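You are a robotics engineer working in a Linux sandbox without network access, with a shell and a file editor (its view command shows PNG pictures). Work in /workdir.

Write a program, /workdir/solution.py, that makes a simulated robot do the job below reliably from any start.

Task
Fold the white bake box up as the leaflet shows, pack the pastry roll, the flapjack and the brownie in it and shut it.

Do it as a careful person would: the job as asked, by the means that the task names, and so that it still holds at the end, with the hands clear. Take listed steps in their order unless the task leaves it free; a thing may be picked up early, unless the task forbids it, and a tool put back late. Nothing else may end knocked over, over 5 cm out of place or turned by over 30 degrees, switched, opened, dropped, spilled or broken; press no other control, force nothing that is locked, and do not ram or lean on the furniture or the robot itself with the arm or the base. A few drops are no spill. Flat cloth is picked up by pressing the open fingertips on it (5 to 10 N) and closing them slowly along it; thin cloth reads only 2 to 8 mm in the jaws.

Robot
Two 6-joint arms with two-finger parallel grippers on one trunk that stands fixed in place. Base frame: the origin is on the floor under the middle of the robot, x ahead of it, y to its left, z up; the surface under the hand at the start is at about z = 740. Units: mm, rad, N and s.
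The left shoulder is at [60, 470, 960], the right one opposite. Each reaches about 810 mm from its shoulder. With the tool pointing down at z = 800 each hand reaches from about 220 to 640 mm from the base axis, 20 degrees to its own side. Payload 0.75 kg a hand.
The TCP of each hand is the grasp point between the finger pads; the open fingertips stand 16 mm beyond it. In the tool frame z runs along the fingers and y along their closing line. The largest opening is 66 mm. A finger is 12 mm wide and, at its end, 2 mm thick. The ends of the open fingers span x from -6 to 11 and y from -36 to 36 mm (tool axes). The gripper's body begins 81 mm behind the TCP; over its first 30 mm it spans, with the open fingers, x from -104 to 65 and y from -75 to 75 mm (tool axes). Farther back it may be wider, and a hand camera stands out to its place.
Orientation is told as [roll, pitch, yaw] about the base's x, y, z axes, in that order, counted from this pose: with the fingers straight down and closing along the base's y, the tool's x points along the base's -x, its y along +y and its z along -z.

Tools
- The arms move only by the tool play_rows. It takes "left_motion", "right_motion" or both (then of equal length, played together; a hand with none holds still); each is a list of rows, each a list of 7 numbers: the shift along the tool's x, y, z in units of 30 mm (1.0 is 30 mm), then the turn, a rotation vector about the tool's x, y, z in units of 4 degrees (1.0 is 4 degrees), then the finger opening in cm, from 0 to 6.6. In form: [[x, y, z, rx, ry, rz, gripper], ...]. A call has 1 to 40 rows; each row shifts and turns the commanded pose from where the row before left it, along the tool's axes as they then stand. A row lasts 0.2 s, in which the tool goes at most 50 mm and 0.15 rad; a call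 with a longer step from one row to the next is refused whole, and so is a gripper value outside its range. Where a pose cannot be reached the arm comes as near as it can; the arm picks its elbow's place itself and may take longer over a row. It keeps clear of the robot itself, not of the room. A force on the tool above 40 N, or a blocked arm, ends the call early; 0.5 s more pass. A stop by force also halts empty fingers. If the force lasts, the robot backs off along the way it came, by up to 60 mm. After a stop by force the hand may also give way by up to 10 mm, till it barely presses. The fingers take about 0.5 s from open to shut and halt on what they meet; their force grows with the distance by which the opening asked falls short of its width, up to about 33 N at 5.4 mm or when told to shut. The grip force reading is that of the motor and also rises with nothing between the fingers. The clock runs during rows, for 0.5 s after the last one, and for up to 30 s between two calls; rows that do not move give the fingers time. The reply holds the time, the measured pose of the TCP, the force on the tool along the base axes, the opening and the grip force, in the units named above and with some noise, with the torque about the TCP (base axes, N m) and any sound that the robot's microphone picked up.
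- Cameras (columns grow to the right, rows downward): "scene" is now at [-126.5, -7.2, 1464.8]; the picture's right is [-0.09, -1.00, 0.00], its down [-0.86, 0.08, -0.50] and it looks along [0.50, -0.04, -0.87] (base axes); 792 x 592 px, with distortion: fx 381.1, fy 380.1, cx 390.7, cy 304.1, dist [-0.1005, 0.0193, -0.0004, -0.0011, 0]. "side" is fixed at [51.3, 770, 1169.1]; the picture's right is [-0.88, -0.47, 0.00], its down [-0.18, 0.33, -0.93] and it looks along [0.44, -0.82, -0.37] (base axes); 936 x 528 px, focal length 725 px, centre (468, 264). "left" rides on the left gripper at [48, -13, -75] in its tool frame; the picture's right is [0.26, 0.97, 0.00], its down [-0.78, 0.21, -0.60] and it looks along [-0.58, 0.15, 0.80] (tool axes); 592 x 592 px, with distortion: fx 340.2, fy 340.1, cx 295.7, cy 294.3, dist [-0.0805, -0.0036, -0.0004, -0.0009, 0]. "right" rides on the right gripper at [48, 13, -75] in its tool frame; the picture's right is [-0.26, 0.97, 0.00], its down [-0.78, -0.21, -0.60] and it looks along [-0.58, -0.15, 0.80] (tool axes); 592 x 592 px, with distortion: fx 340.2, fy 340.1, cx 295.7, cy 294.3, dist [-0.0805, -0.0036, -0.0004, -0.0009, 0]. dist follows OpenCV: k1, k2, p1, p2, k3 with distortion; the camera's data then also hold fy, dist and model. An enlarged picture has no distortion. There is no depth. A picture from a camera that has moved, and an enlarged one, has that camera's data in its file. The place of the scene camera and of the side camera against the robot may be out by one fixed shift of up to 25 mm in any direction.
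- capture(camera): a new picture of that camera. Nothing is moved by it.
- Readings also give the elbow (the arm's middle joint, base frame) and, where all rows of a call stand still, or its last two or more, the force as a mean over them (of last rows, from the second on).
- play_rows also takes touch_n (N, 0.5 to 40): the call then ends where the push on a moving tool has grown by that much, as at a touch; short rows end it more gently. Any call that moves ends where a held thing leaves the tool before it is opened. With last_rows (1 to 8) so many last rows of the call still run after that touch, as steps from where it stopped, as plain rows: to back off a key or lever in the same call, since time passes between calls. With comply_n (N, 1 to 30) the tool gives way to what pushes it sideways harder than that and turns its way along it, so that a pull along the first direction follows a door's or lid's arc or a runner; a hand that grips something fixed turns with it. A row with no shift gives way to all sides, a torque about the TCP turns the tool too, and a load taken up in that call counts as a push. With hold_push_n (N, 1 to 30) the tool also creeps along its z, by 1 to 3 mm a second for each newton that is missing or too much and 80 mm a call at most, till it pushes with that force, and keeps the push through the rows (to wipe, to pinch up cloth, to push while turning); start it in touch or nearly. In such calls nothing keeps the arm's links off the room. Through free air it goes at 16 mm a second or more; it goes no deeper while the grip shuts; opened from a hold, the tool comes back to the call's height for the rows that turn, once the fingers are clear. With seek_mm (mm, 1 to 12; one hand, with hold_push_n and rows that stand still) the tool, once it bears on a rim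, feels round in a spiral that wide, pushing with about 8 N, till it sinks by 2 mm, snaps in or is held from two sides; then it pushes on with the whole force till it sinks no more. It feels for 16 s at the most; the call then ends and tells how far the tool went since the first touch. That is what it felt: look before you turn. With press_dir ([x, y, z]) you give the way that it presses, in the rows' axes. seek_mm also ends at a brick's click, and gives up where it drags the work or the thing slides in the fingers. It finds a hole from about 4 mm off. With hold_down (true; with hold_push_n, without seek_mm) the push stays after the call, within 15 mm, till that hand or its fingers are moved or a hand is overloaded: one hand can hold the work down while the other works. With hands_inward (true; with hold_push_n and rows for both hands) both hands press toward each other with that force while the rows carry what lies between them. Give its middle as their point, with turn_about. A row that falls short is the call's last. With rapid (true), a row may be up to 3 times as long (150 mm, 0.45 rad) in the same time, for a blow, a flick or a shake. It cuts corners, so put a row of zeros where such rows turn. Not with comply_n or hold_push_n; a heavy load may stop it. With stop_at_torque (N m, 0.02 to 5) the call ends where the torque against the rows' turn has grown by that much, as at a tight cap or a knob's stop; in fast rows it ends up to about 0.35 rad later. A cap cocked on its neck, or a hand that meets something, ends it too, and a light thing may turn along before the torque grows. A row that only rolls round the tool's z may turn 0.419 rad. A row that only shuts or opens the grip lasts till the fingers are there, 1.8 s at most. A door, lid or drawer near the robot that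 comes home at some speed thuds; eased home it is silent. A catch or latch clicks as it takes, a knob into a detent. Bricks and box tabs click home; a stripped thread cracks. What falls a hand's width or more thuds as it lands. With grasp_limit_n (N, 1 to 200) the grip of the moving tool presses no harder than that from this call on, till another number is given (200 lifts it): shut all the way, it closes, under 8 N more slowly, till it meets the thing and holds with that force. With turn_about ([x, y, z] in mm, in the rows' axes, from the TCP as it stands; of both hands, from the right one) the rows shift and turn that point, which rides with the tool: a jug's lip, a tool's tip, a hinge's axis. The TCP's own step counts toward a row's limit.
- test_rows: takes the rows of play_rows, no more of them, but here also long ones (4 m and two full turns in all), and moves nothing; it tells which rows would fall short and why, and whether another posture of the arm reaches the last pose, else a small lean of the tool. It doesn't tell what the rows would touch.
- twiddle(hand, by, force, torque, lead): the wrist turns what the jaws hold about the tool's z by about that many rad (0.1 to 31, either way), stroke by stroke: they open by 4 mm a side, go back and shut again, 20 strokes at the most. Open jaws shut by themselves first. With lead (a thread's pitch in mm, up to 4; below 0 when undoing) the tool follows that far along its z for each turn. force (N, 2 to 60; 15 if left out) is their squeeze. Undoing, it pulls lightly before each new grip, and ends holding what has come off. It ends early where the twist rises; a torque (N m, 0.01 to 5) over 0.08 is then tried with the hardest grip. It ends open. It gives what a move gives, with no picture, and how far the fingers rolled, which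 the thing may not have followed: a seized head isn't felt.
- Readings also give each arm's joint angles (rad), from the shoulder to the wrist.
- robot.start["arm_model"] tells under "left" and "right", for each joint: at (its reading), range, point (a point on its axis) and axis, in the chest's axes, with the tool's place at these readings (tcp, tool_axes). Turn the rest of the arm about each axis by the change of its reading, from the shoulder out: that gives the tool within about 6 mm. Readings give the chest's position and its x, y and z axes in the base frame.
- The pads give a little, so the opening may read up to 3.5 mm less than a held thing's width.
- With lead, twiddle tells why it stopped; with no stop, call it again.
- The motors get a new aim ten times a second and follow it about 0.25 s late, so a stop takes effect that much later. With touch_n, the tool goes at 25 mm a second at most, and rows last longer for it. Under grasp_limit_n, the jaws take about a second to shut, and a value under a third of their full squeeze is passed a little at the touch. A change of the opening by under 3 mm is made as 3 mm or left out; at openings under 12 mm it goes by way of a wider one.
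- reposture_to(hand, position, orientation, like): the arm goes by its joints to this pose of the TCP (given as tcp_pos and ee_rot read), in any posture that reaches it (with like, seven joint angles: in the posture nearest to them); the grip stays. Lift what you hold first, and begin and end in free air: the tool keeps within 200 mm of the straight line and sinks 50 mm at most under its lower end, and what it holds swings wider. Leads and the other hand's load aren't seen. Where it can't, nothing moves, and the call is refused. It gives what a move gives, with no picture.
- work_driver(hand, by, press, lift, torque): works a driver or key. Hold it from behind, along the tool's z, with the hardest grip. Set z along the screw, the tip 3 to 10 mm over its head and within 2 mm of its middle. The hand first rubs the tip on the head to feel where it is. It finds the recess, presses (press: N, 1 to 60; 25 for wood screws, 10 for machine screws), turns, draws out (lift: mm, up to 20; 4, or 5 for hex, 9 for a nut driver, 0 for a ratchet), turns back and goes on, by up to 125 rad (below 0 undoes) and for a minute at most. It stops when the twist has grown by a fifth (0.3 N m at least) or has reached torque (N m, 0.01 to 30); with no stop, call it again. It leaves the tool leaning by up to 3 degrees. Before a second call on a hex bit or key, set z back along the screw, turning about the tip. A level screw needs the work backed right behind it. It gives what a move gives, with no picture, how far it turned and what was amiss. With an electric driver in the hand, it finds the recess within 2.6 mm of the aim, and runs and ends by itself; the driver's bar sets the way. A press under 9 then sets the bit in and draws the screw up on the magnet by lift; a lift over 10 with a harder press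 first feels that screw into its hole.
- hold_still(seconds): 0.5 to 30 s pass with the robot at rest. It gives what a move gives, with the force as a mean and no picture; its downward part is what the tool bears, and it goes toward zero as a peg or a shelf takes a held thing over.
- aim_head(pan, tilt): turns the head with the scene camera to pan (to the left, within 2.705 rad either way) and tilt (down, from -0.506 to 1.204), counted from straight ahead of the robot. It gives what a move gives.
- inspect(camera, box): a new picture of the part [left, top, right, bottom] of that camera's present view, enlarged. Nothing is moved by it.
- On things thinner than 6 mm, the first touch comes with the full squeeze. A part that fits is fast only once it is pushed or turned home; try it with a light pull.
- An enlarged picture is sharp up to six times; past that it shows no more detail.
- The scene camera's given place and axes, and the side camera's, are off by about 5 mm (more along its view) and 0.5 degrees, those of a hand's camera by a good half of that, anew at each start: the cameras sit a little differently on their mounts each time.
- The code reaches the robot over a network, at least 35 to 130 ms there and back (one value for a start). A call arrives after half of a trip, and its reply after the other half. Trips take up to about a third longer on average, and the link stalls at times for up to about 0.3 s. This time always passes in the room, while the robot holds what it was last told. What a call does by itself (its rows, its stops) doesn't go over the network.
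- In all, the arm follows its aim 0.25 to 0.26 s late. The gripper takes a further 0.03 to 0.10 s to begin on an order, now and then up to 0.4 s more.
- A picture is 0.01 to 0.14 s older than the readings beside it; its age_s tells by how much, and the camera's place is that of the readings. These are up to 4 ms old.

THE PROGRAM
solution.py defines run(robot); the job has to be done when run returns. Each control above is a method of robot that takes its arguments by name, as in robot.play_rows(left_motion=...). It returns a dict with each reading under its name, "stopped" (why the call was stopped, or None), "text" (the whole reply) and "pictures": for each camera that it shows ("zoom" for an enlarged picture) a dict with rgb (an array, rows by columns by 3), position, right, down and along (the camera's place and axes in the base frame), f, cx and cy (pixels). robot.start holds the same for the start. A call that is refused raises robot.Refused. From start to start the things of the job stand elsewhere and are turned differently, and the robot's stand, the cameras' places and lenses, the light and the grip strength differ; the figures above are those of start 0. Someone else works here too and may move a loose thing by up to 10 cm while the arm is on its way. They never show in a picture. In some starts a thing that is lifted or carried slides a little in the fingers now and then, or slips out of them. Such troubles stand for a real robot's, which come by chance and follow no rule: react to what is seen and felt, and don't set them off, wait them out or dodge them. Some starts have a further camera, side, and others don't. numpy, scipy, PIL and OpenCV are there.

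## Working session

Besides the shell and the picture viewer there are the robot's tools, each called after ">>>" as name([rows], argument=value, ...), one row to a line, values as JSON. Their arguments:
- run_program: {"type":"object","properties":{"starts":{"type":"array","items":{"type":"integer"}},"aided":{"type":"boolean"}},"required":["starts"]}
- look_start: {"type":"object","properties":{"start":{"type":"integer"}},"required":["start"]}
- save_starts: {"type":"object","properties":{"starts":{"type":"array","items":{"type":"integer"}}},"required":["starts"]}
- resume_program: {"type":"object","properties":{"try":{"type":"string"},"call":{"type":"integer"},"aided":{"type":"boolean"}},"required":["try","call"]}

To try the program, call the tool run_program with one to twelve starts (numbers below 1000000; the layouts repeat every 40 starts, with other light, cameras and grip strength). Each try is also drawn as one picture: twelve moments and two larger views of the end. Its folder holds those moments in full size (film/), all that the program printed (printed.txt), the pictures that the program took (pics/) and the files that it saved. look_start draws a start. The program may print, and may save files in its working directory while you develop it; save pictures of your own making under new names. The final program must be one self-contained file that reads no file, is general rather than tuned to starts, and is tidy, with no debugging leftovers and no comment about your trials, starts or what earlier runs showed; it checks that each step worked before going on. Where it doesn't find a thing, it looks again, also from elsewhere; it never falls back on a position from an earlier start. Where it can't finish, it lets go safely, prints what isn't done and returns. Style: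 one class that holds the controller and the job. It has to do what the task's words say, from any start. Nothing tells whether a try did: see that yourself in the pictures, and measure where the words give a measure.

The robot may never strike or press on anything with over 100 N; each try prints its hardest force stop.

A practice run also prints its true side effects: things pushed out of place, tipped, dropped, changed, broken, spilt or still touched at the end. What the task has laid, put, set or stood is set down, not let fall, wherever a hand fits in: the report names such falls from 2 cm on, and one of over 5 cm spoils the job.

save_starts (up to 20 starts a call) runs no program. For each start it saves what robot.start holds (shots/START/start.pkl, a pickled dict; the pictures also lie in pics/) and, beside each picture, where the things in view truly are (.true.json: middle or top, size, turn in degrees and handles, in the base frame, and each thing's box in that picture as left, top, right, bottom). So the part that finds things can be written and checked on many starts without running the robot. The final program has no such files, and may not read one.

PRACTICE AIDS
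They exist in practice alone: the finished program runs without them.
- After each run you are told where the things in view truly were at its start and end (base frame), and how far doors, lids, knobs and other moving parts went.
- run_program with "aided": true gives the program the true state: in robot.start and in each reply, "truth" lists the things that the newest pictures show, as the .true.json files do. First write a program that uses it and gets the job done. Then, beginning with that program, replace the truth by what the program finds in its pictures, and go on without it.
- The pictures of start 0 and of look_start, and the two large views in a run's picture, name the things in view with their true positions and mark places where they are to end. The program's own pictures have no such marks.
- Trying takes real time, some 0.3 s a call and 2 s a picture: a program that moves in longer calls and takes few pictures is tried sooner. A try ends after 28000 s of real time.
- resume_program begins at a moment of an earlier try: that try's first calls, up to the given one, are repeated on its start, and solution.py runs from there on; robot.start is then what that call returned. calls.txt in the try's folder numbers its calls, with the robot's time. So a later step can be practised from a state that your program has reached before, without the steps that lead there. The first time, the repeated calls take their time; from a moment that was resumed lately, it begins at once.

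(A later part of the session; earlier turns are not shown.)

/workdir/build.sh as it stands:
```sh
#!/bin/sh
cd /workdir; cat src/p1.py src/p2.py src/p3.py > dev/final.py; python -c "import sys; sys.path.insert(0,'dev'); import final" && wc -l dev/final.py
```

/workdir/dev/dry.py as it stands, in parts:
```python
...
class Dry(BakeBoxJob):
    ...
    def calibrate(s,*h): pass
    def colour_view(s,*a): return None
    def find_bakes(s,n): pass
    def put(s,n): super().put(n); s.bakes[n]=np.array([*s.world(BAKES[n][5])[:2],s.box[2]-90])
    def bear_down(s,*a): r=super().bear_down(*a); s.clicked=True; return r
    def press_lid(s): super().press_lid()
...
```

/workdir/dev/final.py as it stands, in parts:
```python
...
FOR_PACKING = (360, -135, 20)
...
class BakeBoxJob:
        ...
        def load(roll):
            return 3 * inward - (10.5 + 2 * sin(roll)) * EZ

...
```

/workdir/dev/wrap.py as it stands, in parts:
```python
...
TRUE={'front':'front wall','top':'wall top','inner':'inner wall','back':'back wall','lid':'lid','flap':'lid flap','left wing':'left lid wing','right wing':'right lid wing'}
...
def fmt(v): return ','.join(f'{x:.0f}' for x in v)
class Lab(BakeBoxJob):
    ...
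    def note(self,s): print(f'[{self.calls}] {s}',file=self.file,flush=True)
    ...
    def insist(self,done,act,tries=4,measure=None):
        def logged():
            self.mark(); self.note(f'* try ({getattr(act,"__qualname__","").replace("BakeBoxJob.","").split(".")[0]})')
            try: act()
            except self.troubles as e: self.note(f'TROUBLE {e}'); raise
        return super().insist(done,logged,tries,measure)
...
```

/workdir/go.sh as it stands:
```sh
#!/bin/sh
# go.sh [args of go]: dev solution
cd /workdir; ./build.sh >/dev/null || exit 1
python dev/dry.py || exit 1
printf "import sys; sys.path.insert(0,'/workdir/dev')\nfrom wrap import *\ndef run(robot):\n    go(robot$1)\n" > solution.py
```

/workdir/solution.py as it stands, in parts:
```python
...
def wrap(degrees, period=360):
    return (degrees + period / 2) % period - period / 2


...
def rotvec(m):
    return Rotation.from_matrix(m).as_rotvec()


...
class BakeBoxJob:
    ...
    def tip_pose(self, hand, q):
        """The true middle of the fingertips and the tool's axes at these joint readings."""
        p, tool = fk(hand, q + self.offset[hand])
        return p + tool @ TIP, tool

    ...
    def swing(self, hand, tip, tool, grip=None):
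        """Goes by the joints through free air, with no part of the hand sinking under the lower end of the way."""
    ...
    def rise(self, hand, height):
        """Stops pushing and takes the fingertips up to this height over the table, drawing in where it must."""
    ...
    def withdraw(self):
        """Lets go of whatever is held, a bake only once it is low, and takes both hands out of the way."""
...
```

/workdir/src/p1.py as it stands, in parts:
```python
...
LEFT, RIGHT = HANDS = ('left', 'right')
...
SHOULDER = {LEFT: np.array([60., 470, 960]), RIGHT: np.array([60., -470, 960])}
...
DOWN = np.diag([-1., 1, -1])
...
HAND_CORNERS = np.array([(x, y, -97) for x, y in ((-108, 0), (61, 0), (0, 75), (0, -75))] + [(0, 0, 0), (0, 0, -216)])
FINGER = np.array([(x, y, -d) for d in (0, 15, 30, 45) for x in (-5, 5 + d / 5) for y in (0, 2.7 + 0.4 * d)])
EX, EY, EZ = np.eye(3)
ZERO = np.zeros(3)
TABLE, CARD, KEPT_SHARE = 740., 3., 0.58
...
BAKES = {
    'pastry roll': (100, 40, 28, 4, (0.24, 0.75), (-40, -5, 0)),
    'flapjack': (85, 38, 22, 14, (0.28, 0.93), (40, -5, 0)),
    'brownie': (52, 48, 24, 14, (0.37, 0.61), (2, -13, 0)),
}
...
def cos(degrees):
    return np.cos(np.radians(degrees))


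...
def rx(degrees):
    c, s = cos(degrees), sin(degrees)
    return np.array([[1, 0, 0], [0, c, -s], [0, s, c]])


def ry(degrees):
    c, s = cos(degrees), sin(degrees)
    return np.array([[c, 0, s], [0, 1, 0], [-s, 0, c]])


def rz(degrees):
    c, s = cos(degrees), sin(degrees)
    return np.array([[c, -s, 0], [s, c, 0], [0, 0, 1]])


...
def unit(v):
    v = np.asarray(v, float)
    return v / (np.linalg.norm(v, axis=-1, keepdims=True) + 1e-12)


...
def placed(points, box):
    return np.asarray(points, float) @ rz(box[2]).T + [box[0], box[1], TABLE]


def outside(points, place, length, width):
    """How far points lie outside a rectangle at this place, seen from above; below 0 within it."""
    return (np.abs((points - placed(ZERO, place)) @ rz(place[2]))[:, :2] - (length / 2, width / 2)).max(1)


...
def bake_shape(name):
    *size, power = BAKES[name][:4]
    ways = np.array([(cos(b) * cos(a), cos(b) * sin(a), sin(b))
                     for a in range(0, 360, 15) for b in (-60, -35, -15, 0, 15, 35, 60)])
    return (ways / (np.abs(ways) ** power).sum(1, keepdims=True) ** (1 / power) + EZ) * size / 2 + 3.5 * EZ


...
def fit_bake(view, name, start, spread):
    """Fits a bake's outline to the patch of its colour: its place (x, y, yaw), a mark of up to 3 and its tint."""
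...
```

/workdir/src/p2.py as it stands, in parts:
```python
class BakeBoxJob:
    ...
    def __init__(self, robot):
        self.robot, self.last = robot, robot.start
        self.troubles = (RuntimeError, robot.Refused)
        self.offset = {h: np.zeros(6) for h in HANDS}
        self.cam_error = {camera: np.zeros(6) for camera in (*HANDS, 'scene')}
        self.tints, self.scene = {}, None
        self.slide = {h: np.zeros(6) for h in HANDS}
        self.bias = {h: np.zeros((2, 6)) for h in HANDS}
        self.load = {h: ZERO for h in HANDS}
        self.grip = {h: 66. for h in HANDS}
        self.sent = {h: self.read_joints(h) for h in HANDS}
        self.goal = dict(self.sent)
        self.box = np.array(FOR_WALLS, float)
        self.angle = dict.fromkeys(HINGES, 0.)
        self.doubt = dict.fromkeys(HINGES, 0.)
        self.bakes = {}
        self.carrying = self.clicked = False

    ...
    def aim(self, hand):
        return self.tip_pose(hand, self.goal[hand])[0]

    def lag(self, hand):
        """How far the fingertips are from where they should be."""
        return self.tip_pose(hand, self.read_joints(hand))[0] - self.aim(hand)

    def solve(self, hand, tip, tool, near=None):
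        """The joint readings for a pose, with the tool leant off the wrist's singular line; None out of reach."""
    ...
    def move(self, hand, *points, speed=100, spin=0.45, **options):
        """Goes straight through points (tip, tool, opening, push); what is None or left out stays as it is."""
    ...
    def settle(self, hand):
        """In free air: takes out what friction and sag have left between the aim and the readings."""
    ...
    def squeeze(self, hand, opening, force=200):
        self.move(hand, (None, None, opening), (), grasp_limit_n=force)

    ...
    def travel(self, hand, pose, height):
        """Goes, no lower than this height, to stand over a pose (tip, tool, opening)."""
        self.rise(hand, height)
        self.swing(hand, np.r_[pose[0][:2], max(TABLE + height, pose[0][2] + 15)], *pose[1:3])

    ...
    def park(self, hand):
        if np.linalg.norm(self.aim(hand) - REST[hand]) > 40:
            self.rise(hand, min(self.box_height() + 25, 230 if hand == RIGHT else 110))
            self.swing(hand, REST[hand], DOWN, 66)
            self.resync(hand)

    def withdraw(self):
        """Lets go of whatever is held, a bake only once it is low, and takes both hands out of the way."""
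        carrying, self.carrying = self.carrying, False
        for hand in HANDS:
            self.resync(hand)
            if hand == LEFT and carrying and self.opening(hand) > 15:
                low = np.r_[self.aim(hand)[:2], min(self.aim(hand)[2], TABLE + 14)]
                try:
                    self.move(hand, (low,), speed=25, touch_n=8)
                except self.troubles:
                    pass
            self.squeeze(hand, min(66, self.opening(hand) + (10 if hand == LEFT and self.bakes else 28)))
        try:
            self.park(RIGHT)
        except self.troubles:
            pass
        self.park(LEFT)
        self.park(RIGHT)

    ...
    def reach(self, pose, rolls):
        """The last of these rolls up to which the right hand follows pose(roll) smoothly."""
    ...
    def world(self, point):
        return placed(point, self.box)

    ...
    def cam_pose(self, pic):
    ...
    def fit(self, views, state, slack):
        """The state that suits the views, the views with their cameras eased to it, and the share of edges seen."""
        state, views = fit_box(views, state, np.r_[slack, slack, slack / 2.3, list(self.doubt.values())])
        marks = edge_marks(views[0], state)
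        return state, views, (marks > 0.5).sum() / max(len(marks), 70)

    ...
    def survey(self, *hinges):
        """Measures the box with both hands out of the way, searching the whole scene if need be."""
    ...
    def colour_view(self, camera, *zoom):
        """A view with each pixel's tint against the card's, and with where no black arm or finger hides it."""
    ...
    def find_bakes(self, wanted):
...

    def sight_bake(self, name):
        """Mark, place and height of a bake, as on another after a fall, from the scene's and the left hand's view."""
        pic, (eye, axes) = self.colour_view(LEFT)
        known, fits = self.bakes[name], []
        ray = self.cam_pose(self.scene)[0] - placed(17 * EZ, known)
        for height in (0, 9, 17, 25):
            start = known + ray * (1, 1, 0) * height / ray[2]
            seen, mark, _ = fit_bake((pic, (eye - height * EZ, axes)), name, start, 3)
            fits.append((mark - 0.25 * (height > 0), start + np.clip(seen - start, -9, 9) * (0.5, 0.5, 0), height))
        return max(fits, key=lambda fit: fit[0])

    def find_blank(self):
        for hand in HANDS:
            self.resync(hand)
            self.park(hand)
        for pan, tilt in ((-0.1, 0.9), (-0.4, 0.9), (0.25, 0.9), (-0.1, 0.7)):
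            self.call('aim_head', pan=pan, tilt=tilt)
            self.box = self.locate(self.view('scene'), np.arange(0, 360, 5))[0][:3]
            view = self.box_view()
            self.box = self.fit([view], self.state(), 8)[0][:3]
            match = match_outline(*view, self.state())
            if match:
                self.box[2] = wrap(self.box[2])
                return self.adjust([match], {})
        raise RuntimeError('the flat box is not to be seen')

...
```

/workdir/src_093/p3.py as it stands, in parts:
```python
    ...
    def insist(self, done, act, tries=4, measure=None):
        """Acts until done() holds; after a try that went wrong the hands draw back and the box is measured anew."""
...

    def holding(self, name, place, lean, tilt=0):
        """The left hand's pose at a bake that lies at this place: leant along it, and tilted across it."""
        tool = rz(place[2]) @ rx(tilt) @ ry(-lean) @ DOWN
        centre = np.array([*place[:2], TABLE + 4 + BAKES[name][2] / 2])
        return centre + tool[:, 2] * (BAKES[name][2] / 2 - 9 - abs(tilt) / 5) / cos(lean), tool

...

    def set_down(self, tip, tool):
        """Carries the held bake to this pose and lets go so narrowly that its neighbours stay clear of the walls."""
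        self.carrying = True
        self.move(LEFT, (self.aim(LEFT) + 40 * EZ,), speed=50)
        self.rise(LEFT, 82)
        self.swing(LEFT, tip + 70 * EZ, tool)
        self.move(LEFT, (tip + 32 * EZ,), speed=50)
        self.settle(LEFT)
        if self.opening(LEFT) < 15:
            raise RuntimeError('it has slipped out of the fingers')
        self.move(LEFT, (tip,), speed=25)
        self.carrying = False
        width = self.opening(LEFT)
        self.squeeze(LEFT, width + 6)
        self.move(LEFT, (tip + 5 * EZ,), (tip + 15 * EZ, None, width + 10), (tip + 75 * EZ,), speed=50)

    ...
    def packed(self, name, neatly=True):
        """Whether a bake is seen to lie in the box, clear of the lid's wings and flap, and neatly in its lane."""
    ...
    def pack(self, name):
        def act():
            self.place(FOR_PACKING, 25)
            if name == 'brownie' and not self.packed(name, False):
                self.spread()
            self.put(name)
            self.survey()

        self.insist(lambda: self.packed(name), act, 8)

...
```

```bash
cd /workdir; python - <<'E'
import sys,re; sys.path.insert(0,'dev'); from sub import sub
s=open('src/p2.py').read()
a=s.index('    def sight_bake'); b=s.index('    def find_blank')
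s=s[:a]+'''    def sight_bake(self, name, heights):
        """Mark and place of a bake in the left hand's view, and at which of these heights over the sheet it lies."""
        pic, (eye, axes) = self.colour_view(LEFT)
        known, fits = self.bakes[name], []
        ray = self.cam_pose(self.scene)[0] - placed(17 * EZ, known)
        for height in heights:
            start = known + ray * (1, 1, 0) * height / ray[2]
            seen, mark, _ = fit_bake((pic, (eye - height * EZ, axes)), name, start, 3)
            fits.append((mark - 0.15 * (height > 0), start + np.clip(seen - start, -9, 9) * (0.5, 0.5, 0), height))
        return max(fits, key=lambda fit: fit[0])

'''+s[b:]
open('src/p2.py','w').write(s)
s=open('src/p3.py').read()
a=s.index('    def holding'); b=s.index('    def set_down')
s=s[:a]+'''    def holding(self, name, place, lean, tilt=0, height=0):
        """The left hand's pose at a bake that lies at this place: leant along it, and tilted across it."""
        tool = rz(place[2]) @ rx(tilt) @ ry(-lean) @ DOWN
        centre = np.array([*place[:2], TABLE + 4 + height + BAKES[name][2] / 2])
        return centre + tool[:, 2] * (BAKES[name][2] / 2 - 9 - abs(tilt) / 5) / cos(lean), tool

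    def in_box(self, place):
        return outside(placed([ZERO], place), self.box, 180, 145)[0] < 0

    def room(self, name, place, points):
        """How far points at a bake in this place stay clear of the other bakes and on its side of the box's walls."""
        over = points[:, 2] - TABLE
        gaps = [np.maximum(outside(points, self.box, 180, 145) * (-1 if self.in_box(place) else 1) - 3, over - 51)]
        for other in self.bakes.keys() - {name}:
            length, width, height = BAKES[other][:3]
            gaps.append(np.maximum(outside(points, self.bakes[other], length, width), over - height - 4))
        return np.min(gaps)

    def gap(self, name, place):
        """How far a bake at this place would lie from the others and from the walls."""
        return self.room(name, place, placed(bake_shape(name) * (1, 1, 0), place))

    def finger_places(self, name, place, turn, lean=38, height=0):
        """Cost, spot along a bake and opening with which the fingers best come down clear of what is next to it."""
        length, width = BAKES[name][:2]
        options = []
        for along, spare in itertools.product((0, -10, 10, -20, 20, -29, 29), (22, 12)):
            spot, opening = place + along * rz(place[2] + turn)[:, 0], min(66, width + spare)
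            tip, tool = self.holding(name, spot + turn * EZ, lean, 0, height)
            fingers = np.vstack([(FINGER + opening / 2 * EY) * (1, s, 1) for s in (1, -1)])
            cost = 4 * max(0, 2 - self.room(name, place, tip + fingers @ tool.T)) + abs(along) / 2 + 3 * (spare < 22)
            if abs(along) < length / 2 - 12:
                options.append((cost, spot, opening))
        return min(options, key=lambda option: option[0])

    def grasp(self, name, place):
        """Cost, turn, skew, lean and tilt of the best grasp of a bake at this place; askew or tilted only for reach."""
        options = []
        for turn in range(0, 360, 90 if name == 'brownie' else 180):
            crowding, spot, _ = self.finger_places(name, place, turn)
            for skew, lean, tilt in itertools.product(range(-30, 31, 10), (30, 38, 45), range(-24, 25, 6)):
                tip, tool = self.holding(name, spot + (turn + skew) * EZ, lean, tilt)
                body, q = tip + HAND_CORNERS @ tool.T, self.solve(LEFT, tip, tool)
                if q is not None and q[1] < 1.14 and np.linalg.norm(body[-1] - SHOULDER[LEFT]) < 594:
                    over_deck = (body[:, 0] < 210) & (body[:, 2] < 875)
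                    cost = lean / 4 + abs(tilt) + 1.5 * abs(skew) + 100 * over_deck.any() + 20 * (abs(q[5]) > 2.6)
                    cost += 6 * unit(tool[:2, 2]) @ unit((SHOULDER[LEFT] - tip)[:2]) + 15 * (body[:4, 1].min() < 0)
                    options.append((cost + crowding, turn, skew, lean, tilt))
        return min(options, default=(np.inf, 0, 0, 0, 0))

    def handier(self, name, place, held, lean, tilt):
        """The shift (x, y, yaw) by which to slide a bake, held at that spot, so that it is easiest to take anew."""
        away = unit((place - SHOULDER[LEFT]) * (1, 1, 0))
        shifts = [turn * EZ - pull * away for pull in (0, 20) for turn in (-35, -20, 0, 20, 35) if pull or turn]
        if (held != place)[:2].any():
            shifts = [30 * rz(way)[:, 0] for way in range(0, 360, 45)]
        options = [(self.grasp(name, place)[0], ZERO)]
        for shift in shifts:
            tip, tool = self.holding(name, held + shift, lean, tilt)
            if self.solve(LEFT, tip - 4 * EZ, tool) is not None:
                cost = self.grasp(name, place + shift)[0] + max(0, 5 - self.gap(name, place + shift))
                options.append((cost + 2 + abs(shift[2]) / 20, shift))
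        return min(options, key=lambda option: option[0])[1]

    def put(self, name):
        """Takes a bake, with a soft grip, and sets it down in its lane of the box.

        A square-edged bake would slip from a tilted hand, and a long one would droop if held by its end. Then it is
        only slid to where a level hand can take it by the middle.
        """
        self.park(RIGHT)
        known = self.bakes[name]
        cost, turn, skew, lean, tilt = self.grasp(name, known)
        if cost == np.inf:
            raise RuntimeError(f'the {name} is out of reach')
        tip, tool = self.holding(name, known + (turn + skew) * EZ, lean, tilt)
        lookout, in_box = tip - 25 * unit(tool[:, 2] * (1, 1, 0)) + 58 * EZ, self.in_box(known)
        self.travel(LEFT, (lookout, tool, min(66, BAKES[name][1] + 22)), 85)
        self.move(LEFT, (lookout,))
        self.settle(LEFT)
        mark, place, height = self.sight_bake(name, (0, 9, 17, 25) if self.gap(name, known) < 3 else (0,))
        if mark < 1.3:
            place, height = known, 0
            if not in_box:
                self.find_bakes(name)
                if np.abs(self.bakes[name] - known)[:2].max() > 5:
                    return
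                self.travel(LEFT, (tip, tool, 66), 85)
        _, spot, opening = self.finger_places(name, place, turn, lean, height)
        held, shift = spot + (turn + skew) * EZ, ZERO
        if not in_box and (np.linalg.norm(spot - place) > 15 or (tilt and name != 'pastry roll')):
            shift = self.handier(name, place, held, lean, tilt)
        tip, _ = self.holding(name, held, lean, tilt, height)
        self.move(LEFT, (np.r_[tip[:2], self.aim(LEFT)[2]], None, opening), speed=40)
        if self.feel_down(tip) and tilt:
            self.squeeze(LEFT, BAKES[name][1] + 7, 5)
            self.move(LEFT, (tip - abs(tilt) / 5 * EZ,))
        self.squeeze(LEFT, 0, 5)
        if self.opening(LEFT) < 15:
            self.squeeze(LEFT, opening)
        elif shift.any():
            self.slide_to(*self.holding(name, held + shift, lean, tilt))
        else:
            off_middle = (spot - place) @ rz(place[2] + turn)[:, 0]
            lane = self.world(BAKES[name][5] - off_middle * EY)
            self.set_down(*self.holding(name, (*lane[:2], self.box[2] - 90), lean))

    def feel_down(self, tip):
        """Lowers the left fingertips by short steps, and stops just over what they meet. True if they got there."""
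        for height in (21, 14, 7):
            self.move(LEFT, (tip + height * EZ,), speed=40)
            if self.lag(LEFT)[2] > 5:
                self.move(LEFT, (self.aim(LEFT) + (self.lag(LEFT)[2] + 2) * EZ,), speed=40)
                return False
        self.move(LEFT, (tip,), speed=40)
        return True

    def slide_to(self, tip, tool):
        """Slides the held bake over the sheet to this pose, and lets go."""
        tip = np.r_[tip[:2], self.aim(LEFT)[2]]
        self.move(LEFT, (tip, tool), speed=25, spin=0.3)
        self.squeeze(LEFT, self.opening(LEFT) + 9)
        self.move(LEFT, (tip + 15 * EZ, None, 60), (tip + 60 * EZ,), speed=50)

'''+s[b:]
open('src/p3.py','w').write(s)
sub('p3',"""            self.put(name)
            self.survey()

        self.insist(lambda: self.packed(name), act, 8)""","""            self.fallen = False
            self.put(name)
            self.survey()

        self.insist(lambda: self.packed(name) and not self.fallen, act, 10)""")
sub('p2',"self.carrying = self.clicked = False","self.carrying = self.fallen = self.clicked = False")
sub('p2',"""        carrying, self.carrying = self.carrying, False
""","""        self.fallen, self.carrying = self.carrying, False
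""")
sub('p2',"if hand == LEFT and carrying and","if hand == LEFT and self.fallen and")
E
./build.sh; cat dev/graspmap.py | head -40; ls shots | wc -l; ls shots | head -3; ls shots/$(ls shots | head -1)/pics
```

```text
1848 dev/final.py
import sys,glob,json,time; sys.path.insert(0,'/workdir/dev')
from final import *
class J(BakeBoxJob):
    def __init__(s): s.offset={h:np.zeros(6) for h in HANDS}; s.bakes={}
j=J()
def story(n,p):
    p=np.array(p,float); out=f'{n[:2]} {np.round(p)}:'
    for k in range(5):
        t=time.time()
        cost,turn,lean,tilt=j.grasp(n,p)
        if cost==np.inf: return out+' OUT'
        out+=f' [c{cost:.0f} l{lean} t{tilt} s{wrap(turn,90):.0f}]'
        if not tilt: break
        place=p+turn*EZ; b=j.handier(n,place,lean,tilt)
        if not (b!=place).any(): return out+' lift tilted'
        out+=f' -> {np.round(b-place).astype(int).tolist()} {time.time()-t:.1f}s'; p=b
    return out
for p in [(584,154,-112),(655,141,-101),(640,141,-112),(584,130,-77),(620,100,-112),(660,120,-125),(600,200,-112),(560,160,-112),(570,160,-120),(690,130,-112)]: print(story('flapjack',p))
for p in [(294,160,-67),(655,141,-101),(600,141,-112),(260,160,-67),(280,130,-67)]: print(story('brownie',p))
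40
0
1
10
000_left.json
000_left.png
000_left.true.json
000_right.json
000_right.png
000_right.true.json
000_scene.json
000_scene.png
000_scene.true.json
000_side.json
000_side.png
000_side.true.json
```

```bash
cd /workdir; cat > dev/nominal.py <<'E'
import sys,glob,json,time; sys.path.insert(0,'/workdir/dev')
from final import *
import final_093 as old
class J(BakeBoxJob):
    def __init__(s): s.offset={h:np.zeros(6) for h in HANDS}; s.bakes={}; s.box=np.array(FOR_PACKING,float)
class O(old.BakeBoxJob):
    def __init__(s): s.offset={h:np.zeros(6) for h in HANDS}
j,o=J(),O(); T=0; gaps=[]
for k in range(40):
    tr={}
    for f in glob.glob(f'shots/{k}/pics/*.true.json'):
        d=json.load(open(f)); d=d if isinstance(d,list) else d.get('things',d)
        for t in d:
            if t['name'] in BAKES: tr[t['name']]=np.array([*t['centre'][:2],t['yaw']],float)
    j.bakes=dict(tr)
    for n in BAKES:
        if n not in tr: print(k,'no',n); continue
        p=tr[n]; t=time.time(); c,turn,skew,lean,tilt=j.grasp(n,p); T=max(T,time.time()-t)
        c0,t0,l0,ti0=o.grasp(n,p); cc,spot,op=j.finger_places(n,p,turn,lean); gaps.append(j.gap(n,p))
        if cc>0 or (turn+skew,lean,tilt)!=(t0,l0,ti0): print(k,n,np.round(p),'crowd',round(cc,1),'along',round(np.linalg.norm(spot-p)),'open',op,(turn+skew,lean,tilt),(t0,l0,ti0),'gap',round(gaps[-1]))
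        j.bakes[n]=np.array([*j.world(BAKES[n][5])[:2],j.box[2]-90])
print('time',T,'gaps',np.round(np.sort(gaps)[:10]))
E
python dev/nominal.py
```

```text
time 0.10215163230895996 gaps [26. 26. 26. 26. 26. 26. 26. 26. 26. 26.]
```

```bash
cd /workdir; cat > dev/drop.py <<'E'
"""Practice only: lets bakes go on the way, to try how they are picked up again."""
from wrap import *
class Watch(Lab):
    def truly(self):
        T={t['name']:t for t in self.last.get('truth',[])}
        return ' '.join(f"{n[:2]} {fmt(T[n]['centre'])} y{T[n]['yaw']:.0f} t{T[n]['tilt']}"+('' if tuple(T[n]['size'])==BAKES[n][:3] else f" SIZE{fmt(T[n]['size'])}") for n in BAKES if n in T)
    def sight_bake(self,name,heights):
        r=super().sight_bake(name,heights); t=self.known.get(name)
        self.note(f"  SIGHT {name[:2]} gap {self.gap(name,self.bakes[name]):.0f} mark {r[0]:.2f} h {r[2]}"+(f" true h {t['centre'][2]-744-BAKES[name][2]/2:.0f} tilt {t['tilt']} err {fmt(r[1][:2]-t['centre'][:2]-self.gauge[:2])},{wrap(r[1][2]-t['yaw'],90 if name=='brownie' else 180):.0f}" if t else ''))
        return r
    def finger_places(self,name,place,turn,lean=38,height=0):
        r=super().finger_places(name,place,turn,lean,height)
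        if sys._getframe(1).f_code.co_name=='put': self.note(f"  FINGERS cost {r[0]:.0f} along {(r[1]-place)@rz(place[2]+turn)[:,0]:.0f} open {r[2]} lean {lean}")
        return r
    def handier(self,name,place,held,lean,tilt):
        r=super().handier(name,place,held,lean,tilt); self.note(f'  HANDIER {fmt(r)} tilt {tilt}'); return r
    def feel_down(self,tip):
        r=super().feel_down(tip)
        if not r: self.note(f'  BLOCKED {self.aim(LEFT)[2]-tip[2]:.0f} over')
        return r
    def find_bakes(self,n):
        super().find_bakes(n); self.note('  TRUE '+self.truly())
class Sheet(Watch):
    def steps(self):
        S=super().steps()
        return S[:3]+[('calib',lambda:self.calibrate(RIGHT,LEFT)),('trial',self.trial)]
    def set_down(self,tip,tool):
        name=self.name; here,now=self.tip_pose(LEFT,self.goal[LEFT])
        self.carrying=True
        self.move(LEFT,(self.aim(LEFT)+40*EZ,),speed=50); self.rise(LEFT,82)
        if self.phase=='drop':
            other=self.bakes['brownie' if name=='flapjack' else 'flapjack']
            spot=other[:2]+unit(self.home[name][:2]-other[:2])*self.rng.uniform(-15,50)+self.rng.uniform(-25,25,2)
            self.swing(LEFT,np.r_[spot,TABLE+82],rz(self.rng.uniform(-50,10))@now)
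            self.carrying=False; self.move(LEFT,(None,None,66),(),()); self.phase='pick'; return
        self.carrying=False
        if self.opening(LEFT)<15: raise RuntimeError('nothing held')
        self.note(f'  LIFTED w{self.opening(LEFT):.0f}')
        best=min((self.holding(name,self.home[name]+t*EZ,38) for t in (0,180)),key=lambda p:np.linalg.norm(rotvec(p[1]@now.T))+9*(self.solve(LEFT,*p) is None))
        super().set_down(*best); self.phase='done'
    def trial(self):
        self.rng=np.random.default_rng(int(self.last['time']*10)); self.find_bakes('flapjack'); self.home=dict(self.bakes); res=[]
        for name in ['flapjack','pastry roll']*3:
            self.name,self.phase=name,'drop'; self.mark(); self.note(f'#### {name}'); n=0
            for _ in range(8):
                try:
                    self.find_bakes(name)
                    if self.phase=='done': break
                    n+=self.phase=='pick'; self.put(name)
                except self.troubles as e:
                    self.note(f'TROUBLE {e}'); self.withdraw()
            res.append(f"{name[:2]}{n}{'' if self.phase=='done' else 'X'}"); self.note('#### result '+res[-1])
            if self.phase!='done': break
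        print(*res)
E
sed -i "s/def sight_bake.*/&/" dev/dry.py; python - <<'E'
s=open('/workdir/dev/dry.py').read()
s=s.replace("    def find_bakes(s,n): pass\n","    def find_bakes(s,n): pass\n    def sight_bake(s,n,h): return 2,s.bakes[n],0\n")
open('/workdir/dev/dry.py','w').write(s)
E
./go.sh "" && printf "import sys; sys.path.insert(0,'/workdir/dev')\nfrom drop import *\ndef run(robot):\n    go(robot,cls=Sheet)\n" > solution.py; cat solution.py
```

```text
dry (388, -37, 4) 651 calls
dry (444, -196, -156) 680 calls
import sys; sys.path.insert(0,'/workdir/dev')
from drop import *
def run(robot):
    go(robot,cls=Sheet)
```

>>> run_program(starts=[0,1,3,6,9,12,19,22,27,33], aided=true)

```text
start 0: the program ran to its end; ended at 1140 s after 488 calls; force stops 0; side effects: bake roll was dropped, not set down; pastry roll was let fall 6 cm into its place; picture: runs/095_start0/film.png
truly, at the start (base frame, mm): white bake box middle [388.0, -37.0, 741.0], turned -176.0 degrees; pastry roll middle [545.0, 222.0, 758.0], turned -106.0 degrees; white bake box inside top [389.0, -39.0, 743.0], turned -176.0 degrees; flapjack middle [474.0, 248.0, 755.0], turned -115.0 degrees; brownie middle [401.0, 275.0, 756.0], turned -102.0 degrees; white bake box right side middle [272.0, -46.0, 741.0], turned to 0.0 degrees (shut 90.0, open 0.0); white bake box back wall middle [396.0, -136.0, 741.0], turned to -0.0 degrees (shut 90.0, open 0.0); white bake box front wall middle [381.0, 63.0, 741.0], turned to -0.0 degrees (shut 90.0, open 0.0); white bake box right back ear middle [279.0, -145.0, 741.0], turned to 0.0 degrees (shut 90.0, open 0.0); orange t-shirt middle [534.0, 554.0, 775.0], its own corners (two of the hem, then the upper outer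 ends) [[593.0, 579.0, 741.0], [543.0, 531.0, 741.0], [428.0, 565.0, 741.0], [509.0, 593.0, 741.0]], the middle of its top edge [518.0, 575.0, 817.0], 17% lying open; baking sheet middle [474.0, 248.0, 744.0], turned -110.0 degrees; white bake box right front ear middle [264.0, 54.0, 741.0], turned to -0.0 degrees (shut 90.0, open 0.0); white bake box wall top middle [379.0, 91.0, 741.0], turned to -0.0 degrees (shut 90.0, open 0.0); white bake box left side middle [505.0, -28.0, 741.0], turned to 0.0 degrees (shut 90.0, open 0.0); white bake box inner wall middle [377.0, 120.0, 741.0], turned to -0.0 degrees (shut 90.0, open 0.0); white bake box left back ear middle [513.0, -127.0, 741.0], turned to 0.0 degrees (shut 90.0, open 0.0)
truly, at the end (base frame, mm): white bake box middle [407.0, -220.0, 741.0], turned -179.0 degrees; pastry roll middle [548.0, 218.0, 758.0], turned -106.0 degrees; white bake box inside top [407.0, -222.0, 743.0], turned -179.0 degrees; flapjack middle [494.0, 226.0, 755.0], turned -114.0 degrees; brownie middle [400.0, 272.0, 756.0], turned -104.0 degrees; white bake box lid flap middle [410.0, -504.0, 742.0], turned to 0.0 degrees (shut 90.0, open 0.0); white bake box right lid wing middle [303.0, -419.0, 742.0], turned to 0.0 degrees (shut 90.0, open 0.0); white bake box lid middle [409.0, -414.0, 741.0], turned to 0.0 degrees (shut 90.0, open 0.0); orange t-shirt middle [534.0, 554.0, 775.0], its own corners (two of the hem, then the upper outer ends) [[593.0, 579.0, 741.0], [543.0, 531.0, 741.0], [428.0, 565.0, 741.0], [509.0, 593.0, 741.0]], the middle of its top edge [518.0, 575.0, 817.0], 17% lying open; white bake box right back ear middle [291.0, -321.0, 742.0], turned to 0.2 degrees (shut 90.0, open 0.0); white bake box left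 lid wing middle [516.0, -416.0, 742.0], turned to 0.0 degrees (shut 90.0, open 0.0); white bake box back wall middle [408.0, -320.0, 741.0], turned to 0.0 degrees (shut 90.0, open 0.0); lens cloth middle [487.0, -776.0, 756.0], its own corners [[459.0, -701.0, 741.0], [468.0, -782.0, 741.0], [552.0, -892.0, 741.0], [429.0, -802.0, 741.0]], 24% lying open; baking sheet middle [474.0, 248.0, 744.0], turned -110.0 degrees; white bake box left back ear middle [525.0, -318.0, 742.0], turned to 0.1 degrees (shut 90.0, open 0.0); white bake box right side middle [290.0, -221.0, 742.0], turned to 0.2 degrees (shut 90.0, open 0.0)
truly, parts that move: white bake box right side turns from 90 (shut) to 0 (open) degrees: 0 at the start, 0 to 0.2 on the way, 0.2 at the end; white bake box back wall turns from 90 (shut) to 0 (open) degrees: -0 at the start, -0 to 0.1 on the way, 0 at the end; white bake box front wall turns from 90 (shut) to 0 (open) degrees: -0 at the start, -0 to 0.1 on the way, 0 at the end; white bake box right back ear turns from 90 (shut) to 0 (open) degrees: 0 at the start, 0 to 0.2 on the way, 0.2 at the end; white bake box right front ear turns from 90 (shut) to 0 (open) degrees: -0 at the start, -0 to -0 on the way, 0 at the end; white bake box wall top turns from 90 (shut) to 0 (open) degrees: -0 at the start, -0 to -0 on the way, 0 at the end; white bake box left side turns from 90 (shut) to 0 (open) degrees: 0 at the start, 0 to 0.2 on the way, 0.2 at the end; white bake box inner wall turns from 90 (shut) to 0 (open) degrees: -0 at the start, -0 to -0 on the way, 0 at the end
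fl1 pa1 fl1 pa2 fl1 pa1
ended at step 3 call 488 time 1139.8

start 1: the program ran to its end; ended at 1192 s after 495 calls; force stops 0; side effects: none; picture: runs/095_start1/film.png
truly, at the start (base frame, mm): white bake box middle [410.0, -187.0, 741.0], turned -177.0 degrees; pastry roll middle [395.0, 247.0, 758.0], turned 52.0 degrees; white bake box inside top [410.0, -189.0, 743.0], turned -177.0 degrees; flapjack middle [451.0, 197.0, 755.0], turned 43.0 degrees; brownie middle [509.0, 145.0, 756.0], turned 56.0 degrees; white bake box right front ear middle [288.0, -94.0, 741.0], turned to -0.0 degrees (shut 90.0, open 0.0); white bake box front wall middle [404.0, -87.0, 741.0], turned to -0.0 degrees (shut 90.0, open 0.0); white bake box wall top middle [403.0, -59.0, 741.0], turned to -0.0 degrees (shut 90.0, open 0.0); white bake box right side middle [293.0, -194.0, 741.0], turned to 0.0 degrees (shut 90.0, open 0.0); white bake box inner wall middle [401.0, -30.0, 741.0], turned to -0.0 degrees (shut 90.0, open 0.0); white bake box right back ear middle [299.0, -293.0, 741.0], turned to 0.0 degrees (shut 90.0, open 0.0); white bake box left front ear middle [521.0, -80.0, 741.0], turned to -0.0 degrees (shut 90.0, open 0.0); white bake box back wall middle [416.0, -287.0, 741.0], turned to -0.0 degrees (shut 90.0, open 0.0); baking sheet middle [451.0, 197.0, 744.0], turned 48.0 degrees; white bake box left side middle [527.0, -180.0, 741.0], turned to 0.0 degrees (shut 90.0, open 0.0); white bake box left back ear middle [533.0, -279.0, 741.0], turned to 0.0 degrees (shut 90.0, open 0.0)
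truly, at the end (base frame, mm): white bake box middle [411.0, -223.0, 741.0], turned -177.0 degrees; pastry roll middle [371.0, 213.0, 794.0], turned -143.0 degrees; white bake box inside top [412.0, -224.0, 743.0], turned -177.0 degrees; flapjack middle [460.0, 199.0, 755.0], turned 42.0 degrees; brownie middle [502.0, 145.0, 756.0], turned 60.0 degrees; white bake box lid flap middle [428.0, -506.0, 741.0], turned to 0.0 degrees (shut 90.0, open 0.0); white bake box right lid wing middle [317.0, -426.0, 742.0], turned to 0.0 degrees (shut 90.0, open 0.0); orange t-shirt middle [534.0, 504.0, 775.0], its own corners (two of the hem, then the upper outer ends) [[594.0, 528.0, 741.0], [543.0, 481.0, 741.0], [428.0, 515.0, 741.0], [510.0, 543.0, 741.0]], the middle of its top edge [518.0, 525.0, 817.0], 17% lying open; white bake box lid middle [423.0, -416.0, 741.0], turned to -0.0 degrees (shut 90.0, open 0.0); white bake box right back ear middle [301.0, -329.0, 742.0], turned to 0.1 degrees (shut 90.0, open 0.0); white bake box back wall middle [417.0, -322.0, 741.0], turned to 0.0 degrees (shut 90.0, open 0.0); white bake box left lid wing middle [529.0, -413.0, 742.0], turned to 0.0 degrees (shut 90.0, open 0.0); lens cloth middle [487.0, -826.0, 756.0], its own corners [[459.0, -752.0, 741.0], [467.0, -833.0, 741.0], [551.0, -942.0, 741.0], [429.0, -852.0, 741.0]], 24% lying open; white bake box right side middle [295.0, -230.0, 742.0], turned to 0.1 degrees (shut 90.0, open 0.0); baking sheet middle [451.0, 197.0, 744.0], turned 48.0 degrees; white bake box left back ear middle [534.0, -315.0, 742.0], turned to 0.1 degrees (shut 90.0, open 0.0)
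truly, parts that move: white bake box right front ear turns from 90 (shut) to 0 (open) degrees: -0 at the start, -0 to -0 on the way, 0 at the end; white bake box front wall turns from 90 (shut) to 0 (open) degrees: -0 at the start, -0 to -0 on the way, 0 at the end; white bake box wall top turns from 90 (shut) to 0 (open) degrees: -0 at the start, -0 to -0 on the way, -0 at the end; white bake box right side turns from 90 (shut) to 0 (open) degrees: 0 at the start, 0 to 0.1 on the way, 0.1 at the end; white bake box inner wall turns from 90 (shut) to 0 (open) degrees: -0 at the start, -0 to -0 on the way, -0 at the end; white bake box right back ear turns from 90 (shut) to 0 (open) degrees: 0 at the start, 0 to 0.1 on the way, 0.1 at the end; white bake box left front ear turns from 90 (shut) to 0 (open) degrees: -0 at the start, -0 to -0 on the way, -0 at the end; white bake box back wall turns from 90 (shut) to 0 (open) degrees: -0 at the start, -0 to -0 on the way, 0 at the end
fl2 pa1 fl1 pa1 fl2 pa1
ended at step 3 call 495 time 1191.7

start 3: the program ran to its end; ended at 1415 s after 583 calls; force stops 0; side effects: bake roll broken; bake roll was dropped, not set down; pastry roll was let fall 6 cm into its place; picture: runs/095_start3/film.png
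truly, at the start (base frame, mm): white bake box middle [444.0, -196.0, 741.0], turned 24.0 degrees; pastry roll middle [509.0, 335.0, 758.0], turned -6.0 degrees; white bake box inside top [443.0, -194.0, 743.0], turned 24.0 degrees; flapjack middle [496.0, 262.0, 755.0], turned -15.0 degrees; brownie middle [483.0, 185.0, 756.0], turned -2.0 degrees; white bake box left lid wing middle [267.0, -58.0, 741.0], turned to 0.0 degrees (shut 90.0, open 0.0); white bake box left back ear middle [297.0, -152.0, 741.0], turned to 0.0 degrees (shut 90.0, open 0.0); baking sheet middle [496.0, 262.0, 744.0], turned -10.0 degrees; white bake box lid middle [366.0, -18.0, 741.0], turned to 0.0 degrees (shut 90.0, open 0.0); white bake box lid flap middle [330.0, 64.0, 741.0], turned to 0.0 degrees (shut 90.0, open 0.0); white bake box back wall middle [404.0, -105.0, 741.0], turned to -0.0 degrees (shut 90.0, open 0.0); white bake box left side middle [336.0, -243.0, 741.0], turned to 0.0 degrees (shut 90.0, open 0.0); white bake box right lid wing middle [462.0, 27.0, 741.0], turned to 0.0 degrees (shut 90.0, open 0.0); white bake box right back ear middle [511.0, -58.0, 741.0], turned to 0.0 degrees (shut 90.0, open 0.0); white bake box left front ear middle [377.0, -335.0, 741.0], turned to -0.0 degrees (shut 90.0, open 0.0); white bake box right side middle [551.0, -149.0, 741.0], turned to 0.0 degrees (shut 90.0, open 0.0)
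truly, at the end (base frame, mm): white bake box middle [420.0, -226.0, 741.0], turned 23.0 degrees; pastry roll middle [509.0, 332.0, 756.0], turned -6.0 degrees; white bake box inside top [420.0, -225.0, 743.0], turned 23.0 degrees; flapjack middle [381.0, 309.0, 759.0], turned 131.0 degrees; brownie middle [511.0, 159.0, 755.0], turned 4.0 degrees; white bake box left front ear middle [351.0, -364.0, 742.0], turned to -0.0 degrees (shut 90.0, open 0.0); orange t-shirt middle [584.0, 554.0, 775.0], its own corners (two of the hem, then the upper outer ends) [[643.0, 579.0, 741.0], [593.0, 531.0, 741.0], [478.0, 565.0, 741.0], [559.0, 593.0, 741.0]], the middle of its top edge [568.0, 575.0, 817.0], 17% lying open; white bake box inner wall middle [481.0, -371.0, 742.0], turned to 0.0 degrees (shut 90.0, open 0.0); white bake box wall top middle [470.0, -345.0, 742.0], turned to 0.0 degrees (shut 90.0, open 0.0); white bake box front wall middle [459.0, -318.0, 742.0], turned to 0.0 degrees (shut 90.0, open 0.0); white bake box left side middle [312.0, -272.0, 742.0], turned to 0.1 degrees (shut 90.0, open 0.0); lens cloth middle [537.0, -776.0, 756.0], its own corners [[509.0, -701.0, 741.0], [518.0, -782.0, 741.0], [602.0, -892.0, 741.0], [479.0, -802.0, 741.0]], 24% lying open; baking sheet middle [519.0, 252.0, 744.0], turned -8.0 degrees; white bake box right front ear middle [567.0, -273.0, 742.0], turned to -0.0 degrees (shut 90.0, open 0.0)
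truly, parts that move: white bake box left lid wing turns from 90 (shut) to 0 (open) degrees: 0 at the start, 0 to 0 on the way, 0 at the end; white bake box left back ear turns from 90 (shut) to 0 (open) degrees: 0 at the start, 0 to 0.2 on the way, 0.2 at the end; white bake box lid turns from 90 (shut) to 0 (open) degrees: 0 at the start, 0 to 0 on the way, -0 at the end; white bake box lid flap turns from 90 (shut) to 0 (open) degrees: 0 at the start, 0 to 0 on the way, 0 at the end; white bake box back wall turns from 90 (shut) to 0 (open) degrees: -0 at the start, -0 to 0.1 on the way, 0 at the end; white bake box left side turns from 90 (shut) to 0 (open) degrees: 0 at the start, 0 to 0.1 on the way, 0.1 at the end; white bake box right lid wing turns from 90 (shut) to 0 (open) degrees: 0 at the start, 0 to 0 on the way, 0 at the end; white bake box right back ear turns from 90 (shut) to 0 (open) degrees: 0 at the start, 0 to 0.2 on the way, 0.2 at the end
fl1 pa7 fl1 pa1 fl2 pa1
ended at step 3 call 583 time 1415.1

start 6: the program ran to its end; ended at 967 s after 435 calls; force stops 0; side effects: bake flapjack was dropped, not set down; flapjack was let fall 5 cm into its place; picture: runs/095_start6/film.png
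truly, at the start (base frame, mm): white bake box middle [416.0, -116.0, 741.0], turned -164.0 degrees; pastry roll middle [324.0, 270.0, 758.0], turned 80.0 degrees; white bake box inside top [416.0, -118.0, 743.0], turned -164.0 degrees; flapjack middle [396.0, 252.0, 755.0], turned 71.0 degrees; brownie middle [472.0, 234.0, 756.0], turned 84.0 degrees; white bake box front wall middle [389.0, -20.0, 741.0], turned to -0.0 degrees (shut 90.0, open 0.0); baking sheet middle [396.0, 252.0, 744.0], turned 76.0 degrees; white bake box wall top middle [381.0, 8.0, 741.0], turned to -0.0 degrees (shut 90.0, open 0.0); white bake box right front ear middle [276.0, -51.0, 741.0], turned to -0.0 degrees (shut 90.0, open 0.0); white bake box inner wall middle [374.0, 35.0, 741.0], turned to -0.0 degrees (shut 90.0, open 0.0); white bake box right side middle [303.0, -147.0, 741.0], turned to 0.0 degrees (shut 90.0, open 0.0); white bake box left front ear middle [502.0, 12.0, 741.0], turned to -0.0 degrees (shut 90.0, open 0.0); white bake box back wall middle [443.0, -212.0, 741.0], turned to -0.0 degrees (shut 90.0, open 0.0); white bake box left side middle [529.0, -84.0, 741.0], turned to 0.0 degrees (shut 90.0, open 0.0); white bake box right back ear middle [330.0, -243.0, 741.0], turned to 0.0 degrees (shut 90.0, open 0.0); white bake box left back ear middle [555.0, -180.0, 741.0], turned to 0.0 degrees (shut 90.0, open 0.0)
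truly, at the end (base frame, mm): white bake box middle [415.0, -204.0, 741.0], turned -166.0 degrees; pastry roll middle [322.0, 266.0, 758.0], turned 83.0 degrees; white bake box inside top [416.0, -206.0, 743.0], turned -166.0 degrees; flapjack middle [400.0, 251.0, 755.0], turned 71.0 degrees; brownie middle [480.0, 231.0, 755.0], turned 87.0 degrees; white bake box right lid wing middle [361.0, -422.0, 742.0], turned to 0.0 degrees (shut 90.0, open 0.0); white bake box lid flap middle [485.0, -480.0, 741.0], turned to 0.0 degrees (shut 90.0, open 0.0); orange t-shirt middle [534.0, 604.0, 775.0], its own corners (two of the hem, then the upper outer ends) [[593.0, 629.0, 741.0], [543.0, 581.0, 741.0], [428.0, 615.0, 741.0], [509.0, 643.0, 741.0]], the middle of its top edge [518.0, 625.0, 817.0], 17% lying open; white bake box right back ear middle [326.0, -329.0, 742.0], turned to 0.2 degrees (shut 90.0, open 0.0); white bake box lid middle [463.0, -393.0, 741.0], turned to -0.0 degrees (shut 90.0, open 0.0); lens cloth middle [487.0, -726.0, 756.0], its own corners [[459.0, -651.0, 741.0], [468.0, -732.0, 741.0], [552.0, -842.0, 741.0], [429.0, -752.0, 741.0]], 24% lying open; baking sheet middle [397.0, 253.0, 744.0], turned 76.0 degrees; white bake box back wall middle [440.0, -301.0, 741.0], turned to 0.0 degrees (shut 90.0, open 0.0); white bake box left lid wing middle [567.0, -369.0, 742.0], turned to 0.0 degrees (shut 90.0, open 0.0); white bake box right side middle [302.0, -233.0, 742.0], turned to 0.2 degrees (shut 90.0, open 0.0); white bake box left back ear middle [553.0, -272.0, 742.0], turned to 0.1 degrees (shut 90.0, open 0.0)
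truly, parts that move: white bake box front wall turns from 90 (shut) to 0 (open) degrees: -0 at the start, -0 to -0 on the way, 0 at the end; white bake box wall top turns from 90 (shut) to 0 (open) degrees: -0 at the start, -0 to -0 on the way, 0 at the end; white bake box right front ear turns from 90 (shut) to 0 (open) degrees: -0 at the start, -0 to 0.2 on the way, 0.2 at the end; white bake box inner wall turns from 90 (shut) to 0 (open) degrees: -0 at the start, -0 to -0 on the way, 0 at the end; white bake box right side turns from 90 (shut) to 0 (open) degrees: 0 at the start, 0 to 0.2 on the way, 0.2 at the end; white bake box left front ear turns from 90 (shut) to 0 (open) degrees: -0 at the start, -0 to -0 on the way, 0 at the end; white bake box back wall turns from 90 (shut) to 0 (open) degrees: -0 at the start, -0 to -0 on the way, 0 at the end; white bake box left side turns from 90 (shut) to 0 (open) degrees: 0 at the start, 0 to 0.1 on the way, 0.1 at the end
fl1 pa1 fl1 pa1 fl1 pa1
ended at step 3 call 435 time 966.6

start 9: the program ran to its end; ended at 1135 s after 480 calls; force stops 0; side effects: pastry roll was let fall 5 cm into its place; picture: runs/095_start9/film.png
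truly, at the start (base frame, mm): white bake box middle [421.0, -256.0, 741.0], turned 157.0 degrees; pastry roll middle [423.0, 109.0, 758.0], turned 164.0 degrees; white bake box inside top [420.0, -258.0, 743.0], turned 157.0 degrees; flapjack middle [448.0, 180.0, 755.0], turned 155.0 degrees; brownie middle [475.0, 253.0, 756.0], turned 168.0 degrees; white bake box right front ear middle [353.0, -118.0, 741.0], turned to -0.0 degrees (shut 90.0, open 0.0); white bake box right side middle [313.0, -210.0, 741.0], turned to 0.0 degrees (shut 90.0, open 0.0); white bake box front wall middle [460.0, -165.0, 741.0], turned to -0.0 degrees (shut 90.0, open 0.0); white bake box wall top middle [472.0, -138.0, 741.0], turned to -0.0 degrees (shut 90.0, open 0.0); baking sheet middle [448.0, 180.0, 744.0], turned 160.0 degrees; white bake box inner wall middle [483.0, -112.0, 741.0], turned to -0.0 degrees (shut 90.0, open 0.0); white bake box right back ear middle [274.0, -301.0, 741.0], turned to 0.0 degrees (shut 90.0, open 0.0); white bake box back wall middle [381.0, -348.0, 741.0], turned to -0.0 degrees (shut 90.0, open 0.0); white bake box left front ear middle [568.0, -211.0, 741.0], turned to -0.0 degrees (shut 90.0, open 0.0); white bake box left side middle [529.0, -303.0, 741.0], turned to 0.0 degrees (shut 90.0, open 0.0); white bake box left back ear middle [489.0, -394.0, 741.0], turned to 0.0 degrees (shut 90.0, open 0.0)
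truly, at the end (base frame, mm): white bake box middle [421.0, -256.0, 741.0], turned 157.0 degrees; pastry roll middle [415.0, 172.0, 764.0], turned 157.0 degrees; white bake box inside top [420.0, -258.0, 743.0], turned 157.0 degrees; flapjack middle [408.0, 110.0, 755.0], turned 162.0 degrees; brownie middle [479.0, 291.0, 756.0], turned 159.0 degrees; white bake box lid flap middle [308.0, -517.0, 741.0], turned to 0.0 degrees (shut 90.0, open 0.0); white bake box lid middle [344.0, -435.0, 741.0], turned to 0.0 degrees (shut 90.0, open 0.0); white bake box left lid wing middle [440.0, -480.0, 741.0], turned to 0.0 degrees (shut 90.0, open 0.0); white bake box right lid wing middle [245.0, -396.0, 741.0], turned to 0.0 degrees (shut 90.0, open 0.0); orange t-shirt middle [534.0, 454.0, 775.0], its own corners (two of the hem, then the upper outer ends) [[594.0, 478.0, 741.0], [543.0, 431.0, 741.0], [428.0, 465.0, 741.0], [510.0, 493.0, 741.0]], the middle of its top edge [518.0, 475.0, 817.0], 17% lying open; white bake box back wall middle [381.0, -348.0, 741.0], turned to -0.0 degrees (shut 90.0, open 0.0); white bake box left back ear middle [489.0, -394.0, 741.0], turned to 0.0 degrees (shut 90.0, open 0.0); white bake box right back ear middle [274.0, -301.0, 741.0], turned to 0.0 degrees (shut 90.0, open 0.0); baking sheet middle [451.0, 197.0, 744.0], turned 159.0 degrees; white bake box left side middle [529.0, -303.0, 741.0], turned to 0.0 degrees (shut 90.0, open 0.0); white bake box right side middle [313.0, -210.0, 741.0], turned to 0.0 degrees (shut 90.0, open 0.0)
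truly, parts that move: white bake box right front ear turns from 90 (shut) to 0 (open) degrees: -0 at the start, -0 to -0 on the way, -0 at the end; white bake box right side turns from 90 (shut) to 0 (open) degrees: 0 at the start, 0 to 0 on the way, 0 at the end; white bake box front wall turns from 90 (shut) to 0 (open) degrees: -0 at the start, -0 to -0 on the way, -0 at the end; white bake box wall top turns from 90 (shut) to 0 (open) degrees: -0 at the start, -0 to -0 on the way, -0 at the end; white bake box inner wall turns from 90 (shut) to 0 (open) degrees: -0 at the start, -0 to -0 on the way, -0 at the end; white bake box right back ear turns from 90 (shut) to 0 (open) degrees: 0 at the start, 0 to 0 on the way, 0 at the end; white bake box back wall turns from 90 (shut) to 0 (open) degrees: -0 at the start, -0 to -0 on the way, -0 at the end; white bake box left front ear turns from 90 (shut) to 0 (open) degrees: -0 at the start, -0 to -0 on the way, -0 at the end
fl1 pa1 fl2 pa2 fl2 pa2
ended at step 3 call 480 time 1135.2

start 12: the program ran to its end; ended at 1316 s after 568 calls; force stops 0; side effects: bake roll broken; bake roll was dropped, not set down; pastry roll was let fall 8 cm into its place; flapjack was let fall 4 cm into its place; picture: runs/095_start12/film.png
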